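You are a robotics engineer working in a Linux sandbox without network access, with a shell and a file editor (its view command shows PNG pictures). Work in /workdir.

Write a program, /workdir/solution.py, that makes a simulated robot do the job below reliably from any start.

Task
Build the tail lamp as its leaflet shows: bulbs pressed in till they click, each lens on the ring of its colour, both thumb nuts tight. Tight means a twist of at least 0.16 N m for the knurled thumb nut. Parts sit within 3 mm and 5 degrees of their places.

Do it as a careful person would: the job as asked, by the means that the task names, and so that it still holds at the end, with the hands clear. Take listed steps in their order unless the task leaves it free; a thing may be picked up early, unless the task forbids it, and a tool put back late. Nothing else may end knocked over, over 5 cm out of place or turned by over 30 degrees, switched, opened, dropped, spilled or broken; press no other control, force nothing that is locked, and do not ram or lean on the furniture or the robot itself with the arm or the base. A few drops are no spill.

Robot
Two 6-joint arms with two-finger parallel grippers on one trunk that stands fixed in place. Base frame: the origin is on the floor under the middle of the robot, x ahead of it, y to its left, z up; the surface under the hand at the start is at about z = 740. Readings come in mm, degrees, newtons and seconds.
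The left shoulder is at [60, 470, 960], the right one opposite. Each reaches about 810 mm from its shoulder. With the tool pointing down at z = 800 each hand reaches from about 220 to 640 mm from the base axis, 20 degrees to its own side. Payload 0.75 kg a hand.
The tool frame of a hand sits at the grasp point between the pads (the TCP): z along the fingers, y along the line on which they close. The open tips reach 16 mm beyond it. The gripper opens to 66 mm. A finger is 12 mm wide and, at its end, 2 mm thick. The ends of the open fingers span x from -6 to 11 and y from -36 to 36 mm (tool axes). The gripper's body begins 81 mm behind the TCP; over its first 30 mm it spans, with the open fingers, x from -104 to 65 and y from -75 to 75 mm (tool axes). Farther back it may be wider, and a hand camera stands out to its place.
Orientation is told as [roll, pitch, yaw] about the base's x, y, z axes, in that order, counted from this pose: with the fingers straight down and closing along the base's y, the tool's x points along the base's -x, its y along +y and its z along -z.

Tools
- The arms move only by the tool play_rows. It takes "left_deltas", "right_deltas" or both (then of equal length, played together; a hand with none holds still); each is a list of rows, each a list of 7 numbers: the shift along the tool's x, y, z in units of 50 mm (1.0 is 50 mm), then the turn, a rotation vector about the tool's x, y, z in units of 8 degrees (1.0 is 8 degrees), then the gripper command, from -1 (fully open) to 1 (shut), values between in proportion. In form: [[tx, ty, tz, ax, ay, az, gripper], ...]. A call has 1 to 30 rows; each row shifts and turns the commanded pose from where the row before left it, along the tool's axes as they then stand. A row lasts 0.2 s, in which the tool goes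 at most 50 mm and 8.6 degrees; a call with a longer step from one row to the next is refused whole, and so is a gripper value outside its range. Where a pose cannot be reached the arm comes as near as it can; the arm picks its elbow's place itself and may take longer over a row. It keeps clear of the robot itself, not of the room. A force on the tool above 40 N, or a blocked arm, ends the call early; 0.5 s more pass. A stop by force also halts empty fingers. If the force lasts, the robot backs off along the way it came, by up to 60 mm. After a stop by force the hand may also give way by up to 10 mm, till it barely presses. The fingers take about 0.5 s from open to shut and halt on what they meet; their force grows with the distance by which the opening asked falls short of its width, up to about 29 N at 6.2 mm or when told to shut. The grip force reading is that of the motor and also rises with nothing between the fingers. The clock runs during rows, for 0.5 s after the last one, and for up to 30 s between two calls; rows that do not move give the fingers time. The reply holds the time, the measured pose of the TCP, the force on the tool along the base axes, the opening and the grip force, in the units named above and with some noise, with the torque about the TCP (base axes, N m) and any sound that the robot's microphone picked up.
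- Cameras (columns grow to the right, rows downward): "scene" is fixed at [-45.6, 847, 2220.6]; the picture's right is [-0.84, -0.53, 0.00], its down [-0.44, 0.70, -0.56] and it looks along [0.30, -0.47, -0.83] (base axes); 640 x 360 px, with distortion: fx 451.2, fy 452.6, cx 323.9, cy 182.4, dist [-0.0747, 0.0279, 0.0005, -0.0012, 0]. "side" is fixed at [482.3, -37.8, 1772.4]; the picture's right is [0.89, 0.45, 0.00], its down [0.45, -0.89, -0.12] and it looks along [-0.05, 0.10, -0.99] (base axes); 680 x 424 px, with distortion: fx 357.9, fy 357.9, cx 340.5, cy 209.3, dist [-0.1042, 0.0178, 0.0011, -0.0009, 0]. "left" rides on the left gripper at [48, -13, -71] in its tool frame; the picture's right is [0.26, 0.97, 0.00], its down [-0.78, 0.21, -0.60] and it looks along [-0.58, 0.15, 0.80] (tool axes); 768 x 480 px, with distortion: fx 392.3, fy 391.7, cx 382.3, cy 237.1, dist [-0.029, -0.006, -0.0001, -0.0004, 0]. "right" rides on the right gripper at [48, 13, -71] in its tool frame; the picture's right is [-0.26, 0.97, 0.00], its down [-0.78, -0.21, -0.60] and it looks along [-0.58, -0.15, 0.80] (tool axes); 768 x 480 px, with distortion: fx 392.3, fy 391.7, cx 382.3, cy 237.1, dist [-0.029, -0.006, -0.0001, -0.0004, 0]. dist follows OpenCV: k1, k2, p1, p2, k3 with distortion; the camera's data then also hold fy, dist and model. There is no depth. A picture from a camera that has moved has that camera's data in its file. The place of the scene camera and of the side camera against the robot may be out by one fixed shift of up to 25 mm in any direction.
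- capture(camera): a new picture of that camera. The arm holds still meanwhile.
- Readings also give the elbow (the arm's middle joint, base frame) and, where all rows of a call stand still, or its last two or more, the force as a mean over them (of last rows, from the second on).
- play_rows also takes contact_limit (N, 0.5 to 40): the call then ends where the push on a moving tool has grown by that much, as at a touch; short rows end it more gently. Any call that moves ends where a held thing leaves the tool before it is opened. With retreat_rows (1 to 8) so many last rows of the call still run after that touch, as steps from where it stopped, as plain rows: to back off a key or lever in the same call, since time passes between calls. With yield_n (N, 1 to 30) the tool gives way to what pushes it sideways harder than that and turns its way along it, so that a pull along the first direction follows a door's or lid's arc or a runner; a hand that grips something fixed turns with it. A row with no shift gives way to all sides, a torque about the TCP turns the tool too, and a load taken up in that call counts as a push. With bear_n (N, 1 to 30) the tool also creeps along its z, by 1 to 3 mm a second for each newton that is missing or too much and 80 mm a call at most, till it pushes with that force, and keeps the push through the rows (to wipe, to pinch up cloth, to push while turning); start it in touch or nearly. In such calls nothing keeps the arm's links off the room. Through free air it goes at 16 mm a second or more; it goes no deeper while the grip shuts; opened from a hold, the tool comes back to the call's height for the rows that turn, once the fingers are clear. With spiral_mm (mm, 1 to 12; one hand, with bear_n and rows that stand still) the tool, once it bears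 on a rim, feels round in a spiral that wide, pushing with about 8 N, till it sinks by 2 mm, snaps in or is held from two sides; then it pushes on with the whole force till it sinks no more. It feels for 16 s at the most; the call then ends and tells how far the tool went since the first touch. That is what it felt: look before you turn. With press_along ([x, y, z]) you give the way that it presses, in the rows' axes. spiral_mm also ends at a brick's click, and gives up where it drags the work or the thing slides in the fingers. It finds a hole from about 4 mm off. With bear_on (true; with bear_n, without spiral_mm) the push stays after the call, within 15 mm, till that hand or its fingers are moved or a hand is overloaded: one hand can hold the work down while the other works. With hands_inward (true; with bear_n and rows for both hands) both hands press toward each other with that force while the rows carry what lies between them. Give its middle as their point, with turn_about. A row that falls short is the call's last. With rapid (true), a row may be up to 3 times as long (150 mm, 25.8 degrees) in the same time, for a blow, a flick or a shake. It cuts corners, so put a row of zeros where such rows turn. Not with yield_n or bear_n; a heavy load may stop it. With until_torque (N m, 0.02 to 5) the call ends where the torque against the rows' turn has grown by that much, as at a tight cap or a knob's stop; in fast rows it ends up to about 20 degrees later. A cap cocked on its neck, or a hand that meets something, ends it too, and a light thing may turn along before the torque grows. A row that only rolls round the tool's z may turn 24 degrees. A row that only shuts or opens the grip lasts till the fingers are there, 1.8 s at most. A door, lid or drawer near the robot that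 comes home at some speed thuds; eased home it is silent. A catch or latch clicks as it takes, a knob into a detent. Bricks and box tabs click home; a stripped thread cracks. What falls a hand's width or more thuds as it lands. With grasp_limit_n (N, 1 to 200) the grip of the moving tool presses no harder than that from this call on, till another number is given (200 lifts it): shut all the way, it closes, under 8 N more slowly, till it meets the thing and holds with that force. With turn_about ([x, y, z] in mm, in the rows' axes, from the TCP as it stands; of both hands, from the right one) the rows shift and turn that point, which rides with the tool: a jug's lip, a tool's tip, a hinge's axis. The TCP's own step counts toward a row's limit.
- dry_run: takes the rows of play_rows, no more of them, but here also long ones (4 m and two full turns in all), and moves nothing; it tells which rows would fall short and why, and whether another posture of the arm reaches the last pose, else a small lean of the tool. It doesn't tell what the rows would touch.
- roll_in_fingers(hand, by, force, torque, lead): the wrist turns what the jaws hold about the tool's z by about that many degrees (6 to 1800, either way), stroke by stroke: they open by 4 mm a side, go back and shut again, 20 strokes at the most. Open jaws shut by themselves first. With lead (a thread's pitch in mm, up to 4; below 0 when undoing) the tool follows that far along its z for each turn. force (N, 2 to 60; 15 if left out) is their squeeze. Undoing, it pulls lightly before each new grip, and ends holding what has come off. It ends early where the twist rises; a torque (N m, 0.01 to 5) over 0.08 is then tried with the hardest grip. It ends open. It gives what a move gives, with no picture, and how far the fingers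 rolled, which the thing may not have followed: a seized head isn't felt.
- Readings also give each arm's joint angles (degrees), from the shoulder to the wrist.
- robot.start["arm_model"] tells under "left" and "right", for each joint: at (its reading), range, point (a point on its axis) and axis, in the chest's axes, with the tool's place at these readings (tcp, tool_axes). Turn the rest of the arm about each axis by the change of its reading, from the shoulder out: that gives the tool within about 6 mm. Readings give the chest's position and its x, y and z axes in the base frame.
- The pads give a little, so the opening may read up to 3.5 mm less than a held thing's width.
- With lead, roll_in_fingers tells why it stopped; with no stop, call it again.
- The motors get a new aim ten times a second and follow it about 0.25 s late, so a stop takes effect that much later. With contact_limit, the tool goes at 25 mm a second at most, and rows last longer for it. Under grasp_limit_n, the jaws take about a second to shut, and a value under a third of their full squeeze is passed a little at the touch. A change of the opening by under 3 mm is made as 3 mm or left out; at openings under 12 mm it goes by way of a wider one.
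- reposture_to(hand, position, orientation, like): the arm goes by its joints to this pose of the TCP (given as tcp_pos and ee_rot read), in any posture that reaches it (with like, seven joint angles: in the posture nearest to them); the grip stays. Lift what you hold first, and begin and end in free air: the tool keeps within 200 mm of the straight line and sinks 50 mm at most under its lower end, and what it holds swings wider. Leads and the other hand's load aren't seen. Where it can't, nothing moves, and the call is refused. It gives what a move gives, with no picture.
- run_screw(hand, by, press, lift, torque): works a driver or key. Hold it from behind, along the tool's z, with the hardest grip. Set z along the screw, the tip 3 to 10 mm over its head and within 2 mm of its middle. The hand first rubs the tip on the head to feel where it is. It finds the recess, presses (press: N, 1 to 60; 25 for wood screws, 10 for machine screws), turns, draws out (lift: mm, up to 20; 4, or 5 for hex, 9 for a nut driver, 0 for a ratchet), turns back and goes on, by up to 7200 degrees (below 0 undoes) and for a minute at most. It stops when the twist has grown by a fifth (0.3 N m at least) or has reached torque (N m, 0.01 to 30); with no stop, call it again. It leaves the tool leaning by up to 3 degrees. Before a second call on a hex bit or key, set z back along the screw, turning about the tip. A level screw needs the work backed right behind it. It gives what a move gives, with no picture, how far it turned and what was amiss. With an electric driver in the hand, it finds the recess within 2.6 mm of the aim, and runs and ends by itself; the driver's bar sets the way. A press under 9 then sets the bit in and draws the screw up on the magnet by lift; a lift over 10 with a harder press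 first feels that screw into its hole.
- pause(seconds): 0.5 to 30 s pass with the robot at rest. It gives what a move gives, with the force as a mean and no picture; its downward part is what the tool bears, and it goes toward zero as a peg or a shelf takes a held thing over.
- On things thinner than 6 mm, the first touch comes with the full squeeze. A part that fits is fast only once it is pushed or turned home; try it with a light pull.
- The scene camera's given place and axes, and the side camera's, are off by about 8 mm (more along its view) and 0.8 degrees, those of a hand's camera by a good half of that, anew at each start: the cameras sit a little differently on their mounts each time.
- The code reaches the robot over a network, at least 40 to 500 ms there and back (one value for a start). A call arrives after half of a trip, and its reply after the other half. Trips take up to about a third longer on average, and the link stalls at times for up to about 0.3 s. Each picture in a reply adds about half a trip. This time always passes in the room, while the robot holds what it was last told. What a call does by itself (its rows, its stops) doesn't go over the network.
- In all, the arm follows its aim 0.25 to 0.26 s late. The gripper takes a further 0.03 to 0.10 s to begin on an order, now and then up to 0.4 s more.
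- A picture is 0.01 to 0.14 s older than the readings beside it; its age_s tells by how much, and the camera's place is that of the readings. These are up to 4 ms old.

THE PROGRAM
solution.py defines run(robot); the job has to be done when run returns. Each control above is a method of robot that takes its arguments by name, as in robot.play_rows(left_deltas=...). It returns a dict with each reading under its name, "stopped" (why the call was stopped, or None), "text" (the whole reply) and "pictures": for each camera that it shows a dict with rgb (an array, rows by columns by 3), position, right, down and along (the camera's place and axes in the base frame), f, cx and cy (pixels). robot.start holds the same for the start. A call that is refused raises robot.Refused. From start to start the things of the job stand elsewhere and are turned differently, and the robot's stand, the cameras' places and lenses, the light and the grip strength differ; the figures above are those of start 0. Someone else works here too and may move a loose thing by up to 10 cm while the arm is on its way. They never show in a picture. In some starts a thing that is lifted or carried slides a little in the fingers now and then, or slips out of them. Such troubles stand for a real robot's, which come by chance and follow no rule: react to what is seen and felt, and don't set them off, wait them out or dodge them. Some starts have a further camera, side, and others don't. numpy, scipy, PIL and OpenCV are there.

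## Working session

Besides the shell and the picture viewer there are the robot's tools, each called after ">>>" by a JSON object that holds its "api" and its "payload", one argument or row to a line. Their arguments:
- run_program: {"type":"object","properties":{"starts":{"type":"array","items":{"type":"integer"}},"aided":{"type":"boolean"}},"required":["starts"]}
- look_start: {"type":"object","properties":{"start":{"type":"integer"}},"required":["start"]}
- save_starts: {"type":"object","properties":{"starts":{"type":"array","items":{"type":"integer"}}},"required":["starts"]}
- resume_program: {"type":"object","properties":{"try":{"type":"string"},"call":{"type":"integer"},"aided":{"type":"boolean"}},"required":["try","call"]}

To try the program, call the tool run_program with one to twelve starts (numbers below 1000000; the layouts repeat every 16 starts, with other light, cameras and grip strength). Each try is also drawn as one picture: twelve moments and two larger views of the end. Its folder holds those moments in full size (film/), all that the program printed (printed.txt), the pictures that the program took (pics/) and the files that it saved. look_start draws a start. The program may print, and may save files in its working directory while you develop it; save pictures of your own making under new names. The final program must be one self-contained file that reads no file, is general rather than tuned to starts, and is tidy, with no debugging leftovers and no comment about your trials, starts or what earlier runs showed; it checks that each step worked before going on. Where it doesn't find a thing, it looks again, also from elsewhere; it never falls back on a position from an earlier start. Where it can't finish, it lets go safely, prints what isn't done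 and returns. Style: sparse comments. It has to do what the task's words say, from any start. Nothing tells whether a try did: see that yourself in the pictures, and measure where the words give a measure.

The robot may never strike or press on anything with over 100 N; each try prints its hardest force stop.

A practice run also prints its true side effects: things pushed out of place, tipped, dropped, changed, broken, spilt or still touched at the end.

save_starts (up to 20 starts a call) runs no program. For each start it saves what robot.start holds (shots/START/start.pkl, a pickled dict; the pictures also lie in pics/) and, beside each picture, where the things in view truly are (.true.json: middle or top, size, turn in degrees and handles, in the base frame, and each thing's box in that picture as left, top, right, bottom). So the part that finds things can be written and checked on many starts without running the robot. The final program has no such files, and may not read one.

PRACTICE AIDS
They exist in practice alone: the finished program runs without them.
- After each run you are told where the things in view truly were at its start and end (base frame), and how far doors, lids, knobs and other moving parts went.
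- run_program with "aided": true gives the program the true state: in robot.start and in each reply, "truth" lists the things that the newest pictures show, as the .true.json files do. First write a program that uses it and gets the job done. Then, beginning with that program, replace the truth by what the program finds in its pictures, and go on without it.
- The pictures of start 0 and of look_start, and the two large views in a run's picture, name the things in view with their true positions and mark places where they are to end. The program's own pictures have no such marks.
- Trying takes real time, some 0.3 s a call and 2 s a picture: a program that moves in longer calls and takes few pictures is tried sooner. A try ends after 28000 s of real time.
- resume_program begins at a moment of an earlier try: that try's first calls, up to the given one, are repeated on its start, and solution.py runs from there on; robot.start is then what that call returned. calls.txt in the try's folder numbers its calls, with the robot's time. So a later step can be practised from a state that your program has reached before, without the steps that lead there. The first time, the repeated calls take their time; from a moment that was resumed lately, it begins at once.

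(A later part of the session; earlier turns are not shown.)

```bash
cd /workdir && cat dev/src/60_bench.py dev/src/70_skills.py
```

```text
CELL = 6.0
BODY = np.array([[x, y, z, r] for x, y, z, r in
                 [(0, -62, -96, 18), (0, -30, -96, 20), (0, 0, -96, 22), (0, 30, -96, 20), (0, 62, -96, 18),
                  (48, 0, -88, 28), (-45, 0, -100, 22), (-88, -22, -97, 18), (-88, 22, -97, 18),
                  (0, 0, -140, 42), (0, 0, -200, 45)]], float)


def hand_spheres(arm, tool, opening):
    """Spheres (x, y, z, radius) that cover the fingers, the hand and the forearm."""
    corners = finger_points(opening, FINGER)
    middles = (corners[:, 0::4] + corners[:, 2::4]) / 2, (corners[:, 1::4] + corners[:, 3::4]) / 2
    fingers = np.hstack([corners, *middles, (corners[:, 4:16] + corners[:, :12]) / 2]).reshape(-1, 3)
    elbow, wrist, _ = arm.links(arm.joints(tool))
    forearm = [[*(wrist + s * (elbow - wrist)), 42] for s in (0.25, 0.5, 0.75, 1)]
    return np.vstack([np.c_[apply(tool, fingers), np.zeros(len(fingers))],
                      np.c_[apply(tool, BODY[:, :3]), BODY[:, 3]], forearm])


class Bench:
    """What is known of the bench, and safe ways over it."""

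    def __init__(self, robot):
        self.robot = robot
        self.left, self.right = self.arms = Arm(robot, "left"), Arm(robot, "right")
        self.frame = self.housing = flat_pose([450, 0, TABLE])
        self.lamp = Assembly()
        self.parts, self.recess_from = [], np.inf
        self.paint = {y: [] for y in SOCKETS}
        self.bare = np.zeros(table_grid(self.frame, CELL).shape[:2], bool)

    def other(self, arm):
        return self.right if arm is self.left else self.left

    def leaflets(self, P):
        """Distance from the leaflet stands; the one behind the bezel leans away."""
        x, y, z = apply(inverse(self.frame), P).T
        recess = np.where((y > self.recess_from) & (z < 150), np.minimum(0.6 * z, 55), 0)
        return outside(150 + 0.15 * z + recess - x, z - 270)

    def apart(self, arm, spheres):
        other = self.other(arm)
        others = hand_spheres(other, other.tool, other.opening)
        return (length(spheres[:, None, :3] - others[:, :3]) - others[:, 3]).min(1)

    def air(self, arm, tool, floor=TABLE + 68):
        """Room between the hand with its load and everything on the bench, the leaflets and the other arm."""
        spheres = hand_spheres(arm, tool, arm.opening)
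        if arm.load:
            corners = apply(tool @ arm.held, arm.load.shape.corners)
            spheres = np.vstack([spheres, np.c_[corners, 0 * corners[:, 0]]])
        P, r = spheres[:, :3], spheres[:, 3]
        return np.min(np.minimum.reduce([P[:, 2] - floor, self.leaflets(P), self.apart(arm, spheres)]) - r)

    def posts(self, without=None):
        return np.vstack([self.lamp.posts(self.housing)] + [part.posts for part in self.parts if part is not without])

    def obstacles(self, near, without=None):
        """Posts for all that stands near a point, known or not."""
        unknown = cv2.morphologyEx(np.uint8(~self.bare), cv2.MORPH_OPEN, np.ones((2, 2), np.uint8)) > 0
        cells = table_grid(self.frame, CELL)[unknown]
        posts = np.vstack([self.posts(without), np.c_[cells + 16 * Z, np.full(len(cells), CELL / 2)]])
        return posts[length(posts[:, :2] - near[:2]) - posts[:, 3] < np.where(posts[:, 2] > TABLE + 17, 190, 75)]

    def room(self, arm, tool, opening, posts):
        """Room round a hand that is down among the things."""
        spheres = hand_spheres(arm, tool, opening)
        P, r = spheres[:, :3], spheres[:, 3]
        low = P[:, 2] - r < TABLE + 90
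        things = outside(length(P[low, None, :2] - posts[:, :2]) - posts[:, 3], P[low, 2:] - posts[:, 2]) - r[low, None]
        return min(things.min(initial=50), np.min(self.leaflets(P) - r), np.min((P[:, 2] - TABLE - r)[r > 0]) - 10)

    def travel(self, arm, goal):
        """Moves between two poses above the parts, by a detour if the direct way lacks room."""
        start = arm.tool
        wanted = min(self.air(arm, start) - 3, self.air(arm, goal) - 3, 25)
        back = unit(arm.shoulder - (start[:3, 3] + goal[:3, 3]) / 2) * [1, 1, 0]
        middle = arm.corrected(arm.forward((arm.motors(start) + arm.motors(goal)) / 2))
        routes = [[goal]] + [[shifted(middle, up * Z + near * back), goal]
                             for up, near in ((30, 30), (60, 70), (110, 120))] + [[self.rest(arm), goal]]

        def room(route):
            return min(self.air(arm, arm.corrected(arm.forward(q))) for a, b in zip([start, *route], route)
                       for q in arm.way(a, b, 40, by_joints=True))
        route = next((r for r in routes if room(r) >= wanted), None) or max(routes, key=room)
        arm.move(*route, speed=40, by_joints=True)

    def rest(self, arm):
        return pose([290, -390 * arm.mirror, TABLE + 270], hand_axes(20 * arm.mirror))

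    def park(self, arm):
        if length(arm.tool[:3, 3] - self.rest(arm)[:3, 3]) > 30:
            self.travel(arm, self.rest(arm))

    def facing(self, arm, point):
        return heading(point - arm.shoulder)

    def ring_views(self, arm):
        """Poses from which the arm's camera sees most of the rings."""
        target = apply(self.housing, Z * PLATE)
        view = arm.look()
        for yaw, lean, roll, distance, row in itertools.product((-50, -20, 10, 40, 70), (-12, 10, 30), (-22, 0, 22),
                                                                (210, 310), (80, 210)):
            axes = hand_axes(self.facing(arm, target) - yaw * arm.mirror, lean) @ rot(X * roll)
            tool = arm.viewpoint(target, distance, axes, (382, row))
            if arm.ease(tool) > 11 and self.air(arm, tool) > 35:
                rings = apply(view.tool @ inverse(tool) @ self.housing, RINGS[:, 0])
                if view.sees(view.project(rings)).mean() > 0.65:
                    yield tool

    def telling_views(self, arm, count):
        """The ring views that together tell most about the arm's errors, in a short tour."""
        def information(tool):
            reading = arm.forward(arm.motors(tool))

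            def seen(bias):
                return untwist(inverse(self.housing) @ tool @ arm.camera()
                               @ inverse(arm.corrected(reading, bias) @ arm.camera(bias)) @ self.housing)
            J = jacobian(seen, arm.bias, seen(arm.bias)) / np.array([0.3, 0.3, 0.4, 0.1, 0.3, 0.1])[:, None]
            return J.T @ J
        options = [(tool, information(tool)) for tool in self.ring_views(arm)]
        known, chosen = np.diag(1 / BIAS_SPREAD ** 2), []
        while options and len(chosen) < count:
            tool, gain = options.pop(int(np.argmax([np.linalg.slogdet(known + gain)[1] for _, gain in options])))
            known = known + gain
            chosen.append(tool)
        q = arm.joints(arm.reading)
        while chosen:
            tool = chosen.pop(int(np.argmin([length(arm.motors(t) - q) for t in chosen])))
            q = arm.motors(tool)
            yield tool

    def find_housing(self, arm, known):
        """Looks from one place after another until the rings show; returns the view and the fit."""
        for dx, dy, yaw in ((0, 0, 25), (-50, 0, 0), (0, 110, 25), (0, -110, 25), (70, 0, 40), (-90, 0, 50), (0, 0, -15)):
            target = apply(self.housing, [dx, dy, PLATE])
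            options = [arm.viewpoint(target, 370, hand_axes(yaw * arm.mirror, lean), (382, 100)) for lean in range(0, 50, 5)]
            tool = next((t for t in options if arm.ease(t) > 10 and self.air(arm, t) > 35), None)
            if tool is None:
                continue
            self.travel(arm, tool)
            view = arm.look()
            guess = search_rings(view, self.housing, (70, 70) if known else (140, 220), range(-24, 25, 3))
            found, information, count = fit_rings(view, guess, [30, 30, 30, 8, 8, 8])
            if count > 210 and angle(found[:3, 2], Z) < 12:
                return view, found, information
        raise Trouble("the housing was not found")

    def calibrate(self, arm, known):
        """Learns the arm's reading errors from views of the housing; the first arm also fixes the housing's place."""
        view, found, information = self.find_housing(arm, known)
        if not known:
            level = turned(found, -rotvec(found[:3, :3]) * [1, 1, 0], view.tool[:3, 3] - HAND * view.tool[:3, 2])
            self.frame = self.housing = flat_pose([*level[:2, 3], TABLE], heading(level[:3, 0]))
        sightings = [sighting(view, found, information)]
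        calibrate(arm, self.housing, sightings)
        for tool in self.telling_views(arm, 12):
            self.travel(arm, tool)
            view = arm.look()
            guess = search_rings(view, self.housing, (30, 30), (-4, 0, 4)) if len(sightings) < 5 else self.housing
            found, information, count = fit_rings(view, guess, [20, 20, 20, 6, 6, 6])
            if count > 190:
                sightings.append(sighting(view, found, information))
                misfit = calibrate(arm, self.housing, sightings)
                for y, colours in self.paint.items():
                    uv = view.project(apply(found, circle([0, y, PLATE], np.mean(RING))[:, 0]))
                    colours.extend(sample(view.rgb, uv[None])[0, view.sees(uv)])
        if len(sightings) < 7 or np.median(misfit) > 3:
            raise Trouble(f"the {arm.side} arm could not be calibrated")

    def ring_colours(self):
        """The colour of the ring at each socket: white has the most blue, red the least green."""
        rgb = {y: np.median(colours, 0) for y, colours in self.paint.items()}
        white = max(rgb, key=lambda y: rgb[y][2] / rgb[y][0])
        red = min(rgb, key=lambda y: rgb[y][1] / rgb[y][0])
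        return {y: "white" if y == white else "red" if y == red else "orange" for y in rgb}

    def viewpoints(self, arm, target, distance, row=110, yaws=(0, 25, -25, 50, -50)):
        """Poses that show the target, the steepest view first."""
        for lean, yaw in itertools.product(range(-15, 50, 10), yaws):
            tool = arm.viewpoint(target, distance, hand_axes(self.facing(arm, target) - yaw * arm.mirror, lean), (382, row))
            if arm.ease(tool) > 7 and self.air(arm, tool) > 15:
                yield tool

    def look_from(self, arm, tool):
        self.travel(arm, tool)
        return arm.look()

    def clear_around(self, posts):
        self.bare |= gap(table_grid(self.frame, CELL), posts + np.outer(0.7 * (posts[:, 2] - TABLE), [0, 0, 0, 1])) < 8

    def covered(self, view, spots, shift=np.eye(4)):
        """The spots at which a part would show well, also if the camera had moved by shift."""
        around = apply(inverse(shift), spots[:, None] + lathe((20, 0), (20, 30))[::8])
        eye = apply(shift, view.eye)
        return view.sees(view.project(around)).all(1) & (length(spots - eye) < 1.6 * (eye[2] - TABLE))

    def note(self, view):
        """Brings the list of loose parts and the map of bare bench up to date from a view."""
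        hue, grid = hues(view, self.frame), table_grid(self.frame, CELL)
        uv = view.project(grid)
        self.bare |= view.sees(uv) & (sample(foreign(hue), uv) < 0.5)
        bezels = [part for part in self.parts if part.kind == "bezel"]
        taken = np.vstack([self.lamp.posts(self.housing)] + [part.posts for part in bezels])
        known = [judge(view, hue, part.kind, part.pose) if self.covered(view, part.spot[None])[0] else part
                 for part in self.parts if part.kind != "bezel"]
        self.parts = bezels + distinct([part for part in known if part.score > 0.4] + find_parts(view, hue, self.frame, taken))
        self.clear_around(self.posts())

    def sweep(self, arm, spots, height=270):
        """Looks from one place after another until the spots were all in view; yields after each look."""
        view = arm.look()
        targets = spots[np.random.default_rng().permutation(len(spots))[:40]]
        options = [tool for target in targets for yaw in (-10, 35)
                   for tool in itertools.islice(self.viewpoints(arm, target, height, 100, [yaw]), 1)]
        shows = np.array([self.covered(view, spots, tool @ inverse(view.tool)) for tool in options])
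        while options and shows.sum(1).max() > 2:
            ways = np.array([length(tool[:3, 3] - arm.tool[:3, 3]) for tool in options])
            best = np.argmax(shows.sum(1) / (ways + 500))
            shows &= ~shows[best]
            self.note(self.look_from(arm, options[best]))
            yield

    def side_of(self, arm):
        spots = table_grid(self.frame, 22).reshape(-1, 3)
        x, y, _ = apply(inverse(self.frame), spots).T
        own = length(spots - arm.shoulder) < length(spots - self.other(arm).shoulder) + 30
        return spots[own & (x > -200) & (x < 135) & (y > -420) & (y < 380) & (gap(spots, self.posts()) > 15)]

    def find_bezel(self, arm):
        for x, y in ((100, 0), (100, 90), (100, -90), (-100, 0), (40, 0), (100, 180), (100, -180)):
            for tool in itertools.islice(self.viewpoints(arm, apply(self.frame, [x, y, 0]), 320, 110, (40, 20)), 1):
                bezel = find_bezel(self.look_from(arm, tool), self.frame)
                if bezel.score > 0.75:
                    self.parts = [part for part in self.parts if part.kind != "bezel"] + [bezel]
                    self.recess_from = apply(inverse(self.frame), bezel.spot)[1] - 215
                    return bezel
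        raise Trouble("the bezel was not found")


PAD = 3.5
WALLS = {"reflector": (4, 20), "lens": (12, 32), "nut": (2.5, 14.5), "bulb": (26, 42), "bezel": (-3, 8)}
WIDTHS = {"reflector": 50, "lens": 55.4, "nut": 22, "bulb": 20, "bezel": 28.6}
WEDGE_WIDTH, TAB = 5.2, 124.0
LEANS = (0, 10, -10, 20, -20, 28, 35, 42)


def upright_grasp(kind, base, yaw, lean):
    """The tool pose that holds a standing round part by its wall."""
    low, high = WALLS[kind]
    R, a = hand_axes(yaw, lean), np.radians(lean)
    middle = (low + high) / 2
    return pose(base + middle * Z - R @ [PAD, 0, 16 - (middle - low - 6 * abs(np.sin(a))) / np.cos(a)], R)


def lying_grasp(bulb, station, turn, lean, roll):
    """The tool pose that holds a lying bulb at that distance from its tip; with no turn the camera is over the dome."""
    R, a = hand_axes(heading(-bulb.pose[:3, 2]) + turn, lean), np.radians(lean)
    depth = 8 - 6 * abs(np.sin(a)) - abs(roll) / 4
    point = apply(bulb.pose, station * Z)
    return turned(pose(point - R @ [PAD, 0, 16 - depth / np.cos(a)], R), roll * bulb.pose[:3, 2], point)


def wider(width):
    return min(width + 14, FULL_OPENING)


def backed(tool, distance):
    return tool @ pose(-distance * Z)


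def carried_over(T, start, end, turn):
    return turned(shifted(T, end - start), turn * Z, end)


class Planner(Bench):
    """Chooses grasps. A quality above 0 means that the arm reaches a pose well and touches nothing there."""

    def quality(self, arm, tools, opening, posts):
        ease = min(arm.ease(tool) for tool in tools)
        if ease < 0:
            return ease - 10
        return min(ease / 2, min(self.room(arm, tool, opening, posts) for tool in tools) - 1, 6)

    def awkward(self, arm, tool):
        return abs(arm.motors(tool)[5]) / 150 + 8 * abs(tool[2, 1])

    def best_taking(self, arm, part, tools, width, flaw=0.0):
        posts, opening = self.obstacles(part.spot, part), wider(width)
        return best((self.quality(arm, [backed(tool, d) for d in (0, 20, 45, 100)], opening, posts)
                     - self.awkward(arm, tool) - flaw, tool) for tool in tools)

    def best_setting(self, arm, part, tools):
        posts, opening = self.obstacles(tools[0][:3, 3], part), min(WIDTHS[part.kind] + 9, FULL_OPENING)
        return best((self.quality(arm, [tool, backed(tool, 40), shifted(tool, 25 * Z), shifted(tool, 80 * Z)], opening, posts)
                     - self.awkward(arm, tool), tool) for tool in tools)

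    def grasps(self, arm, part, lean):
        if part.kind == "bulb":
            return [lying_grasp(part, 24, turn, lean, roll) for turn in (0, 180) for roll in (0, -14, 14)]
        return [upright_grasp(part.kind, part.spot, self.facing(arm, part.spot) + yaw, lean) for yaw in range(-96, 97, 16)]

    def plan_move(self, part, base, arms, leans=LEANS, turns=range(0, 360, 15)):
        """Quality, arm, grasp and final tool pose for moving a part to a base."""
        plans = []
        for arm, lean in itertools.product(arms, leans):
            taking, grasp = self.best_taking(arm, part, self.grasps(arm, part, lean), WIDTHS[part.kind])
            if taking > -8:
                setting, target = self.best_setting(arm, part, [carried_over(grasp, part.spot, base, t) for t in turns])
                plans.append((min(taking, setting) - abs(lean) / 25, arm, grasp, target))
        return best(plans)

    def plan_bulb(self, bulb, seat):
        """Quality, the arm that takes the bulb by its wedge, that grasp, and the other hand's pose at the seat."""
        plans = []
        for giver in self.arms:
            takings = [self.best_taking(giver, bulb, [lying_grasp(bulb, 0.5, turn, lean if turn else -lean, roll)],
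                                        WEDGE_WIDTH, turn / 180 + abs(lean - 12) / 30)
                       for turn, lean, roll in itertools.product((0, 180), (0, 12, 24), (0, -14, 14))]
            taking, grasp = best(takings)
            for yaw, lean in itertools.product((0, -15, 15), (20, 28, 35)) if taking > -8 else ():
                target = upright_grasp("bulb", seat[:3, 3], heading(seat[:3, 0]) + yaw, lean)
                setting = self.best_setting(self.other(giver), bulb, [target])[0] - abs(yaw) / 30 - (lean - 20) / 25
                plans.append((min(taking, setting) + 0.1 * (taking + setting - 12), giver, grasp, target))
        return best(plans)

    def plan_bezel(self, bezel, seat):
        """Quality, arm, grasp on one of the bezel's tabs, and final tool pose."""
        plans = []
        for arm, lean in itertools.product(self.arms, range(10, 46, 5)):
            outward = bezel.pose[:3, 1] * np.sign(bezel.pose[:3, 1] @ (arm.shoulder - bezel.spot))
            grasp = upright_grasp("bezel", bezel.pose[:3, 3] + TAB * outward, heading(-outward), lean)
            target = seat @ inverse(bezel.pose) @ grasp
            taking = self.quality(arm, [grasp, shifted(grasp, 20 * Z)], wider(WIDTHS["bezel"]), self.obstacles(grasp[:3, 3], bezel))
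            setting = self.best_setting(arm, bezel, [target])[0]
            plans.append((min(taking, setting) - lean / 25, arm, grasp, target))
        return best(plans)

    def free_spots(self, part, shoulders):
        """Bare places for a part, those that suit the shoulders first."""
        grid = table_grid(self.frame, CELL)
        width = CELL * cv2.distanceTransform(np.pad(np.uint8(self.bare), 1), cv2.DIST_L2, 5)[1:-1, 1:-1]
        space = np.minimum(width, gap(grid, self.posts(part))) - part.shape.radius
        strain = sum(np.maximum(np.abs(length((grid - shoulder)[..., :2]) - 430) - 80, 0) for shoulder in shoulders)
        cost = np.where((space > 12) & (grid[..., 0] > 245), strain - 2.5 * np.minimum(space, 40), np.inf)
        while np.isfinite(cost.min()):
            spot = grid.reshape(-1, 3)[cost.argmin()]
            cost[length(grid - spot) < 35] = np.inf
            yield spot

    def plan_relay(self, part, plan):
        """Like plan_move, to a place on the bench from which the given plan works."""
        home, start, plans = part.pose, part.spot, []
        for spot in itertools.islice(self.free_spots(part, [arm.shoulder for arm in self.arms]), 10):
            for turn in range(0, 360, 30) if part.kind == "bulb" else [0]:
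                part.pose = carried_over(home, start, spot, turn)
                onward = plan(part)[0]
                part.pose = home
                if onward > max(best(plans)[0], -3):
                    turns = [turn] if part.kind == "bulb" else range(0, 360, 15)
                    quality, *move = self.plan_move(part, spot, self.arms, turns=turns)
                    plans.append((min(quality, onward), *move))
            if best(plans)[0] > 2.5:
                break
        return best(plans)

    def meeting(self, giver, held):
        """A bulb pose at which both hands hold it at ease and far from each other, and the taker's hold."""
        taker, options = self.other(giver), []
        for x, azimuth, slope, roll in itertools.product((330, 400), range(0, 360, 30), (30, 60, 90, 120), range(0, 360, 30)):
            bulb = pose([x, 0, TABLE + 220], rot(Z * azimuth) @ rot(Y * slope) @ rot(Z * roll))
            giving = bulb @ inverse(giver.held)
            if giving[2, 2] < 0.2 and giver.ease(giving) > 12:
                for hold in (held, held @ flat_pose([0, 0, 0], 180)):
                    taking = bulb @ inverse(hold)
                    ease = min(giver.ease(giving), taker.ease(taking), taker.ease(backed(taking, 90)))
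                    options.append((min(ease, 25) - 8 * max(giving[2, 2], taking[2, 2]), bulb, hold))
        for _, bulb, hold in sorted(options, key=lambda option: -option[0]):
            one, two = (hand_spheres(arm, bulb @ inverse(T), 30)[-len(BODY) - 4:] for arm, T in ((giver, giver.held), (taker, hold)))
            apart = length(one[:, None, :3] - two[:, :3]) - one[:, 3:] - two[:, 3]
            if apart.min() > 15 and min(np.min(self.leaflets(s[:, :3]) - s[:, 3]) for s in (one, two)) > 30:
                print("   meeting", _, apart.min(), bulb[:3, 3], bulb[:3, 2])  #D
                return bulb, hold
        raise Trouble("there is no place to pass the bulb")
```

```bash
cd /workdir && cat dev/src/75_worker.py dev/src/80_job.py dev/t6.py dev/log.py
```

```text
ENTRY = {"reflector": 12, "bulb": 10, "lens": 20, "bezel": 16, "nut": 8}


class Worker(Planner):
    """Taking, carrying and setting down."""

    def spot_again(self, view, part):
        """Corrects a part's pose from a close view; returns how it moved."""
        hue = hues(view, self.frame)
        options = [judge(view, hue, part.kind, part.pose)]
        if options[0].edges < 0.75:
            options.append(judge(view, hue, part.kind, shifted(part.pose, slide(view, part.shape, part.pose, 12))))
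        seen = max(options, key=lambda option: option.edges)
        print("   spot", part, seen.colour, round(seen.score, 2), round(seen.edges, 2), seen.spot - part.spot)  #D
        if seen.edges < 0.55:
            self.parts.remove(part)
            raise Trouble(f"the {part} is not where it was")
        shift, part.pose = seen.pose @ inverse(part.pose), seen.pose
        return shift

    def take(self, arm, part, grasp, width):
        self.park(self.other(arm))
        arm.opening = wider(width)
        self.travel(arm, backed(grasp, (TABLE + 92 - grasp[2, 3]) / -grasp[2, 2]))
        grasp = self.spot_again(arm.look(), part) @ grasp
        arm.move(backed(grasp, 22 + 1.2 * part.shape.middle[2] * (part.kind != "bulb")))
        grasp = self.spot_again(arm.look(), part) @ grasp
        arm.move(grasp, speed=12)
        arm.settle(grasp, [PAD, 0, 10], side=1.0, up=1.0, turn=2.5)
        print("   grasp error", arm.error(grasp, [PAD, 0, 10]), arm.force)  #D
        if length(arm.error(grasp, [PAD, 0, 10])[:3]) > 3.5:
            raise Trouble(f"the fingers did not get round the {part}")
        self.close_on(arm, part, width)
        self.parts.remove(part)
        arm.move(shifted(grasp, (TABLE + 84 - part.pose[2, 3]) * Z), speed=20)

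    def close_on(self, arm, part, width):
        held = inverse(arm.tool) @ part.pose
        arm.set_opening(0)
        print("   width", arm.width, arm.force)  #D
        if not -4 < arm.width - width < 2:
            arm.set_opening(wider(width))
            raise Trouble(f"the {part} was not gripped")
        if width == WEDGE_WIDTH or part.kind == "bezel":
            held = turned(held, np.degrees(np.cross(held[:3, 0], Y)) * np.sign(held[1, 0]), np.array([PAD, 0, 10]))
        arm.load, arm.held = part, shifted(held, -apply(held, part.shape.middle)[1] * Y)

    def look_at_load(self, arm):
        """Measures how the load sits in the fingers; returns the view with the load hidden."""
        view, part = arm.look(), arm.load
        share, found = refit(view, ClearBulb if part.kind == "bulb" else part.shape, view.tool @ arm.held,
                             view.tool @ pose([PAD, 0, 5]), [2, 0.6, 2, 0.7, 4, 0.7], (1.2, 0.8, 0.5, 0.5), 0.86)
        print("   in hand", round(share, 2), untwist(inverse(arm.held) @ inverse(view.tool) @ found))  #D
        if share < 0.5:
            raise Trouble(f"the {part} does not sit well in the fingers")
        arm.held = inverse(view.tool) @ found
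        view.clear &= 1 - cv2.dilate(part.shape.mask(view, found), np.ones((9, 9), np.uint8))
        return view

    def locate_lamp(self, view):
        """Corrects the housing's pose from a view, if that shows it well."""
        share, found = refit(view, self.lamp, self.housing, self.housing, [4, 4, 0.7, 0.1, 0.1, 1.5], (2.5, 1.6, 1.2, 0.8, 0.6), 0.68)
        print("   lamp", round(share, 2), untwist(inverse(self.housing) @ found))  #D
        if share > 0.55:
            self.housing = flat_pose([*found[:2, 3], TABLE], heading(found[:3, 0]))
        return share > 0.55

    def pass_over(self, giver, held):
        """Hands a bulb that is held by its wedge to the other hand, which takes it by the dome."""
        taker, bulb = self.other(giver), giver.load
        place, held = self.meeting(giver, held)
        self.travel(giver, place @ inverse(giver.held))
        if giver.held[0, 2] > 0:
            self.look_at_load(giver)
        taker.opening, bulb.pose = 36, giver.carried
        self.travel(taker, backed(bulb.pose @ inverse(held), 110))
        for distance in (45, 18):
            taker.move(backed(bulb.pose @ inverse(held), distance), speed=15)
            share, found = refit(taker.look(), ClearBulb, bulb.pose, bulb.pose @ pose(21 * Z), [2, 2, 2, 2, 1, 1], (1.5, 1, 0.7, 0.5), 0.8)
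            print("   seen", round(share, 2), untwist(inverse(bulb.pose) @ found))  #D
            if share > 0.6:
                bulb.pose = found
        if share <= 0.6:
            raise Trouble("the bulb was not seen in the other hand")
        taker.move(bulb.pose @ inverse(held), speed=10)
        taker.settle(bulb.pose @ inverse(held), [PAD, 0, 5], side=0.9, up=1.0)
        self.close_on(taker, bulb, WIDTHS["bulb"])
        giver.load = None
        giver.set_opening(26)
        giver.move(backed(giver.tool, 70))
        self.park(giver)

    def lower(self, arm, goal):
        """Feels its way down with the load; returns the height that is left."""
        point = arm.held[:3, 3]
        height, before = -arm.error(goal, point)[2], np.inf
        while before - height > 1.8 and height > -1.5:
            arm.move(shifted(goal, max(height - 5, -3.5) * Z), speed=4, learn=False)
            before, height = height, -arm.error(goal, point)[2]
            print("   down", -arm.error(goal, point), arm.force)  #D
        return height

    def insert(self, arm, target, seat):
        """Brings the load down to a seat of the housing; returns the seat as the load is turned."""
        kind, entry = arm.load.kind, ENTRY[arm.load.kind]
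        yaw = heading((inverse(self.housing) @ target @ arm.held)[:3, 0])
        seat = flat_pose(seat, 180 * round(yaw / 180) if kind == "bulb" else yaw)

        def goal(height):
            return shifted(self.housing @ seat, height * Z) @ inverse(arm.held)
        self.travel(arm, arm.viewpoint(apply(self.housing, seat[:3, 3]), 230, target[:3, :3], (382, 60)))
        if not self.locate_lamp(self.look_at_load(arm)):
            raise Trouble("the housing was not seen")
        arm.move(goal(70))
        for _ in range(5):
            arm.move(goal(entry + 11), speed=15)
            self.locate_lamp(self.look_at_load(arm))
            for height in (entry + 6, entry + 3):
                arm.move(goal(height), speed=4)
                print("   near", arm.error(goal(height), arm.held[:3, 3]), arm.force)  #D
            arm.settle(goal(entry + 3), arm.held[:3, 3], side=0.6)
            print("   entry", arm.error(goal(entry + 3), arm.held[:3, 3]), arm.force)  #D
            if self.lower(arm, goal(0)) < (6.5 if kind == "bulb" else 3):
                return seat
        raise Trouble(f"the {arm.load} did not go in")

    def click_in(self, arm):
        """Presses ever harder on the bulb until it clicks."""
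        start, point = arm.tool, arm.held[:3, 3]
        arm.heard = ""
        for force in range(6, 31, 3):
            arm.bear(shifted(start, (arm.tool - start)[2, 3] * Z), point, force)
            print("   press", force, -arm.error(start, point), arm.force)  #D
            if "snap" in arm.heard or "click" in arm.heard:
                break
        arm.bear(arm.tool, point, 1)
        return "snap" in arm.heard or "click" in arm.heard

    def let_go(self, arm):
        arm.load = None
        arm.set_opening(min(arm.width + 11, FULL_OPENING))
        tool = arm.tool
        arm.move(backed(tool, 40), shifted(backed(tool, 40), (TABLE + 100 - backed(tool, 40)[2, 3]) * Z), speed=18)

    def put_down(self, arm, target):
        """Sets the load on the bench."""
        part = arm.load
        self.travel(arm, shifted(target, 84 * Z))
        self.look_at_load(arm)
        T = target @ arm.held
        if part.kind == "bulb":
            part.pose = flat_pose([*apply(T, part.shape.middle)[:2], TABLE], heading(T[:3, 2])) @ LYING
            goal = shifted(target, (TABLE + 10 - apply(T, part.shape.middle)[2]) * Z)
        else:
            part.pose = flat_pose([*T[:2, 3], TABLE], heading(T[:3, 0]))
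            goal = part.pose @ inverse(arm.held)
        arm.move(shifted(goal, 6 * Z), speed=15)
        self.lower(arm, goal)
        self.parts.append(part)
        self.let_go(arm)


class Job(Worker):
    """The steps of the leaflet."""

    def survey(self):
        self.park(self.right)
        for arm in self.arms:
            self.calibrate(arm, arm is self.right)
            if arm is self.left:
                self.find_bezel(arm)
            for _ in self.sweep(arm, self.side_of(arm)):
                pass
            self.park(arm)

    def choose(self, kind, plan, colour=None):
        """A part of that kind with a plan for it; one that lies badly is first moved on the bench."""
        parts = [part for part in self.parts if part.kind == kind and part.colour == colour]
        if not parts:
            raise Trouble(f"no {kind} was found")
        plans = [(*plan(part), part) for part in parts]
        print("   plans", [(round(float(p[0]), 1), round(p[-1].score, 2)) for p in plans])  #D
        quality, *chosen = best((p[0] - 20 * max(0.7 - p[-1].score, 0), *p[1:]) for p in plans)
        if quality < 0:
            relay, *move = best((*self.plan_relay(part, plan), part) for part in parts)
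            print("   relay", relay, [getattr(m, "side", None) or m[:3, 3] for m in move[:-1] if m is not None])  #D
            if relay > max(quality + 1, -3):
                arm, grasp, target, part = move
                self.take(arm, part, grasp, WIDTHS[kind])
                self.put_down(arm, target)
                quality, *chosen = *plan(part), part
        if quality < -3:
            raise Trouble(f"no {kind} can be reached")
        return chosen

    def check_seated(self, arm, shape, seat):
        self.lamp.members.append((shape, seat))
        view = arm.look()
        self.locate_lamp(view)
        T = self.housing @ seat
        found, share = fit_shape(view, shape, T, T, [2, 2, 2, 1, 1, 0.01], (2, 1.2, 0.8))
        print("   seated", round(share, 2), untwist(inverse(T) @ found))  #D

    def fit_round(self, kind, y, colour=None):
        seat = np.array([0, y, 16.0])
        arm, grasp, target, part = self.choose(
            kind, lambda part: self.plan_move(part, apply(self.housing, seat), self.arms), colour)
        print("  ", arm.side, "lean", angle(grasp[:3, 2], -Z), "yaw", heading(-target[:3, 0]))  #D
        self.take(arm, part, grasp, WIDTHS[kind])
        seat = self.insert(arm, target, seat)
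        self.let_go(arm)
        self.check_seated(arm, part.shape, seat)

    def fit_bulb(self, y):
        seat = np.array([0, y, 18.0])
        giver, grasp, target, bulb = self.choose("bulb", lambda bulb: self.plan_bulb(bulb, self.housing @ pose(seat)))
        arm = self.other(giver)
        self.take(giver, bulb, grasp, WEDGE_WIDTH)
        self.pass_over(giver, inverse(target) @ self.housing @ pose(seat))
        seat = self.insert(arm, target, seat)
        clicked = self.click_in(arm)
        self.let_go(arm)
        self.check_seated(arm, bulb.shape, seat)
        if not clicked:
            raise Trouble("the bulb did not click")


def job(robot):
    b = STATE["bench"] = Job(robot)
    b.survey()
    for p in b.parts: print(p, round(p.score, 2), p.spot)
    print(b.ring_colours())
    checkpoint('surveyed'); STATE['verbose'] = True
    def attempt(f, *a):
        print('##', f.__name__, a)
        f(*a)
    for y in SOCKETS[::-1]: attempt(b.fit_round, 'reflector', y)
    checkpoint('reflectors')
    for y in SOCKETS[::-1]: attempt(b.fit_bulb, y)
    checkpoint('bulbs')
    for y in SOCKETS[::-1]: attempt(b.fit_round, 'lens', y, b.ring_colours()[y])
    for a in b.arms: b.park(a)
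    checkpoint('lenses')
def run(robot): logged(robot, job)
import pickle as _pk, time as _tm, traceback as _tb, sys as _sys
np.set_printoptions(precision=2, suppress=True, linewidth=220)
LOG = []; CHECK = []
STATE = {"clock": 0, "calls": 0, "bench": None, "truth": None}
class Proxy:
    def __init__(self, robot):
        self._r = robot; self.start = robot.start; self.Refused = robot.Refused
    def __getattr__(self, name):
        f = getattr(self._r, name)
        def call(**kw):
            r = f(**kw)
            STATE["calls"] += 1; STATE["clock"] = r.get("clock", STATE["clock"]); STATE["last"] = r
            if r.get("stopped"): print(f"   [{STATE['calls']}] {name} stopped: {r['stopped']}")
            extra = [l for l in r.get("text", "").split("\n") if any(w in l.lower() for w in ("sound", "click", "thud", "heard", "crack"))]
            if extra: print(f"   [{STATE['calls']}] heard: {extra}")
            return r
        return call
def _name(shape): return next(k for k, v in SHAPES.items() if v is shape)
def snapshot(b):
    part = lambda p: p and (p.kind, p.pose, p.score, p.colour)
    return dict(calls=STATE["calls"], frame=b.frame, housing=b.housing, bare=np.packbits(b.bare), parts=[part(p) for p in b.parts],
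                members=[(_name(s), T) for s, T in b.lamp.members], extra={k: ({y: [np.median(c, 0)] if c else [] for y, c in v.items()} if k == "paint" else v) for k, v in b.__dict__.items() if k in ("paint", "done", "recess_from")},
                arms={a.side: dict(bias=a.bias.copy(), trim=a.trim, mount=a.mount, shoulder=a.shoulder, opening=a.opening, aim=a.aim, held=a.held, load=part(a.load), reading=a.reading, width=a.width) for a in b.arms})
def restore(b, S):
    b.frame, b.housing = S["frame"], S["housing"]; b.bare = np.unpackbits(S["bare"])[:b.bare.size].reshape(b.bare.shape) > 0
    b.parts = [Part(*p) for p in S["parts"]]; b.lamp.members = [(SHAPES[k], T) for k, T in S["members"]]; b.__dict__.update(S["extra"])
    for a in b.arms:
        a.__dict__.update(S["arms"][a.side]); a.load = a.load and Part(*a.load)
def checkpoint(name):
    S = snapshot(STATE["bench"]); CHECK.append((name, _pk.dumps(S))); print("== checkpoint", name, "call", STATE["calls"], "view", len(LOG), "clock", STATE["clock"])
_look = Arm.look
def look(self):
    v = _look(self); r = STATE["last"]; b = STATE["bench"]
    f = _sys._getframe(1); tag = []
    while f and len(tag) < 5:
        if f.f_code.co_name != "look_from": tag.append(f.f_code.co_name)
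        f = f.f_back
    v.index = len(LOG)
    LOG.append(dict(call=STATE["calls"], side=self.side, tag=tag, bias=self.bias.copy(), width=self.width, truth=r.get("truth"),
                    housing=b.housing.copy(), state=_pk.dumps(snapshot(b)), note=STATE.get("note"), mount=self.mount))
    if STATE.get("verbose"): print(f"  view {v.index} c{STATE['calls']} {self.side[0]} {' '.join(tag[:2])}")
    return v
Arm.look = look
def logged(robot, job):
    t = _tm.time(); real = _sys.stdout; _sys.stdout = open('out.txt', 'w', buffering=1)
    try:
        job(Proxy(robot))
    except Exception:
        _tb.print_exc(file=_sys.stdout)
    b = STATE["bench"]
    _pk.dump(dict(views=LOG, checks=CHECK, joints=JOINTS, bias={a.side: a.bias for a in b.arms} if b else None, housing=b.frame if b else None,
                  truth=robot.start.get("truth")), open("log.pkl", "wb"))
    _sys.stdout.close(); _sys.stdout = real; print("".join(open("out.txt").readlines()[-2:])[-300:], end="")
    print("calls", STATE["calls"], "pictures", len(LOG), "clock", STATE["clock"], "real", round(_tm.time() - t), "cpu", round(_tm.process_time()))
JOINTS = []
_play = Arm.play
def play(self, rows, **o):
    q0 = self.joints(self.reading); _play(self, rows, **o); f = _sys._getframe(1)
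    JOINTS.append((STATE["calls"], self.side, f.f_code.co_name, f.f_back.f_code.co_name, len(rows), self.joints(self.aim), self.joints(self.reading), self.force, self.torque, self.width, q0, self.trim, self.load and self.load.kind))
Arm.play = play
def resumed(robot, cls):
    import base64, zlib
    S = _pk.loads(zlib.decompress(base64.b64decode(RESUME))); st = dict(robot.start)
    pic = dict(position=[0, 0, 0], right=[1, 0, 0], down=[0, 1, 0], along=[0, 0, 1])
    st.update({"arm_model": {s: {"point": [0, [0, 0, 0]]} for s in ("left", "right")}, "chest position": [0, 0, 0], "pictures": {"left": pic, "right": pic}})
    for s in ("left", "right"):
        for k, v in (("_ee_rot", [0, 0, 0]), ("_tcp_pos", [400, 0, 900]), ("_force", [0, 0, 0]), ("_ft_torque", [0, 0, 0]), ("_width", 66)): st.setdefault(s + k, v)
    robot.start = st; b = STATE["bench"] = cls(robot); restore(b, S); STATE["calls"] = S["calls"]; STATE["verbose"] = True
    return b
```

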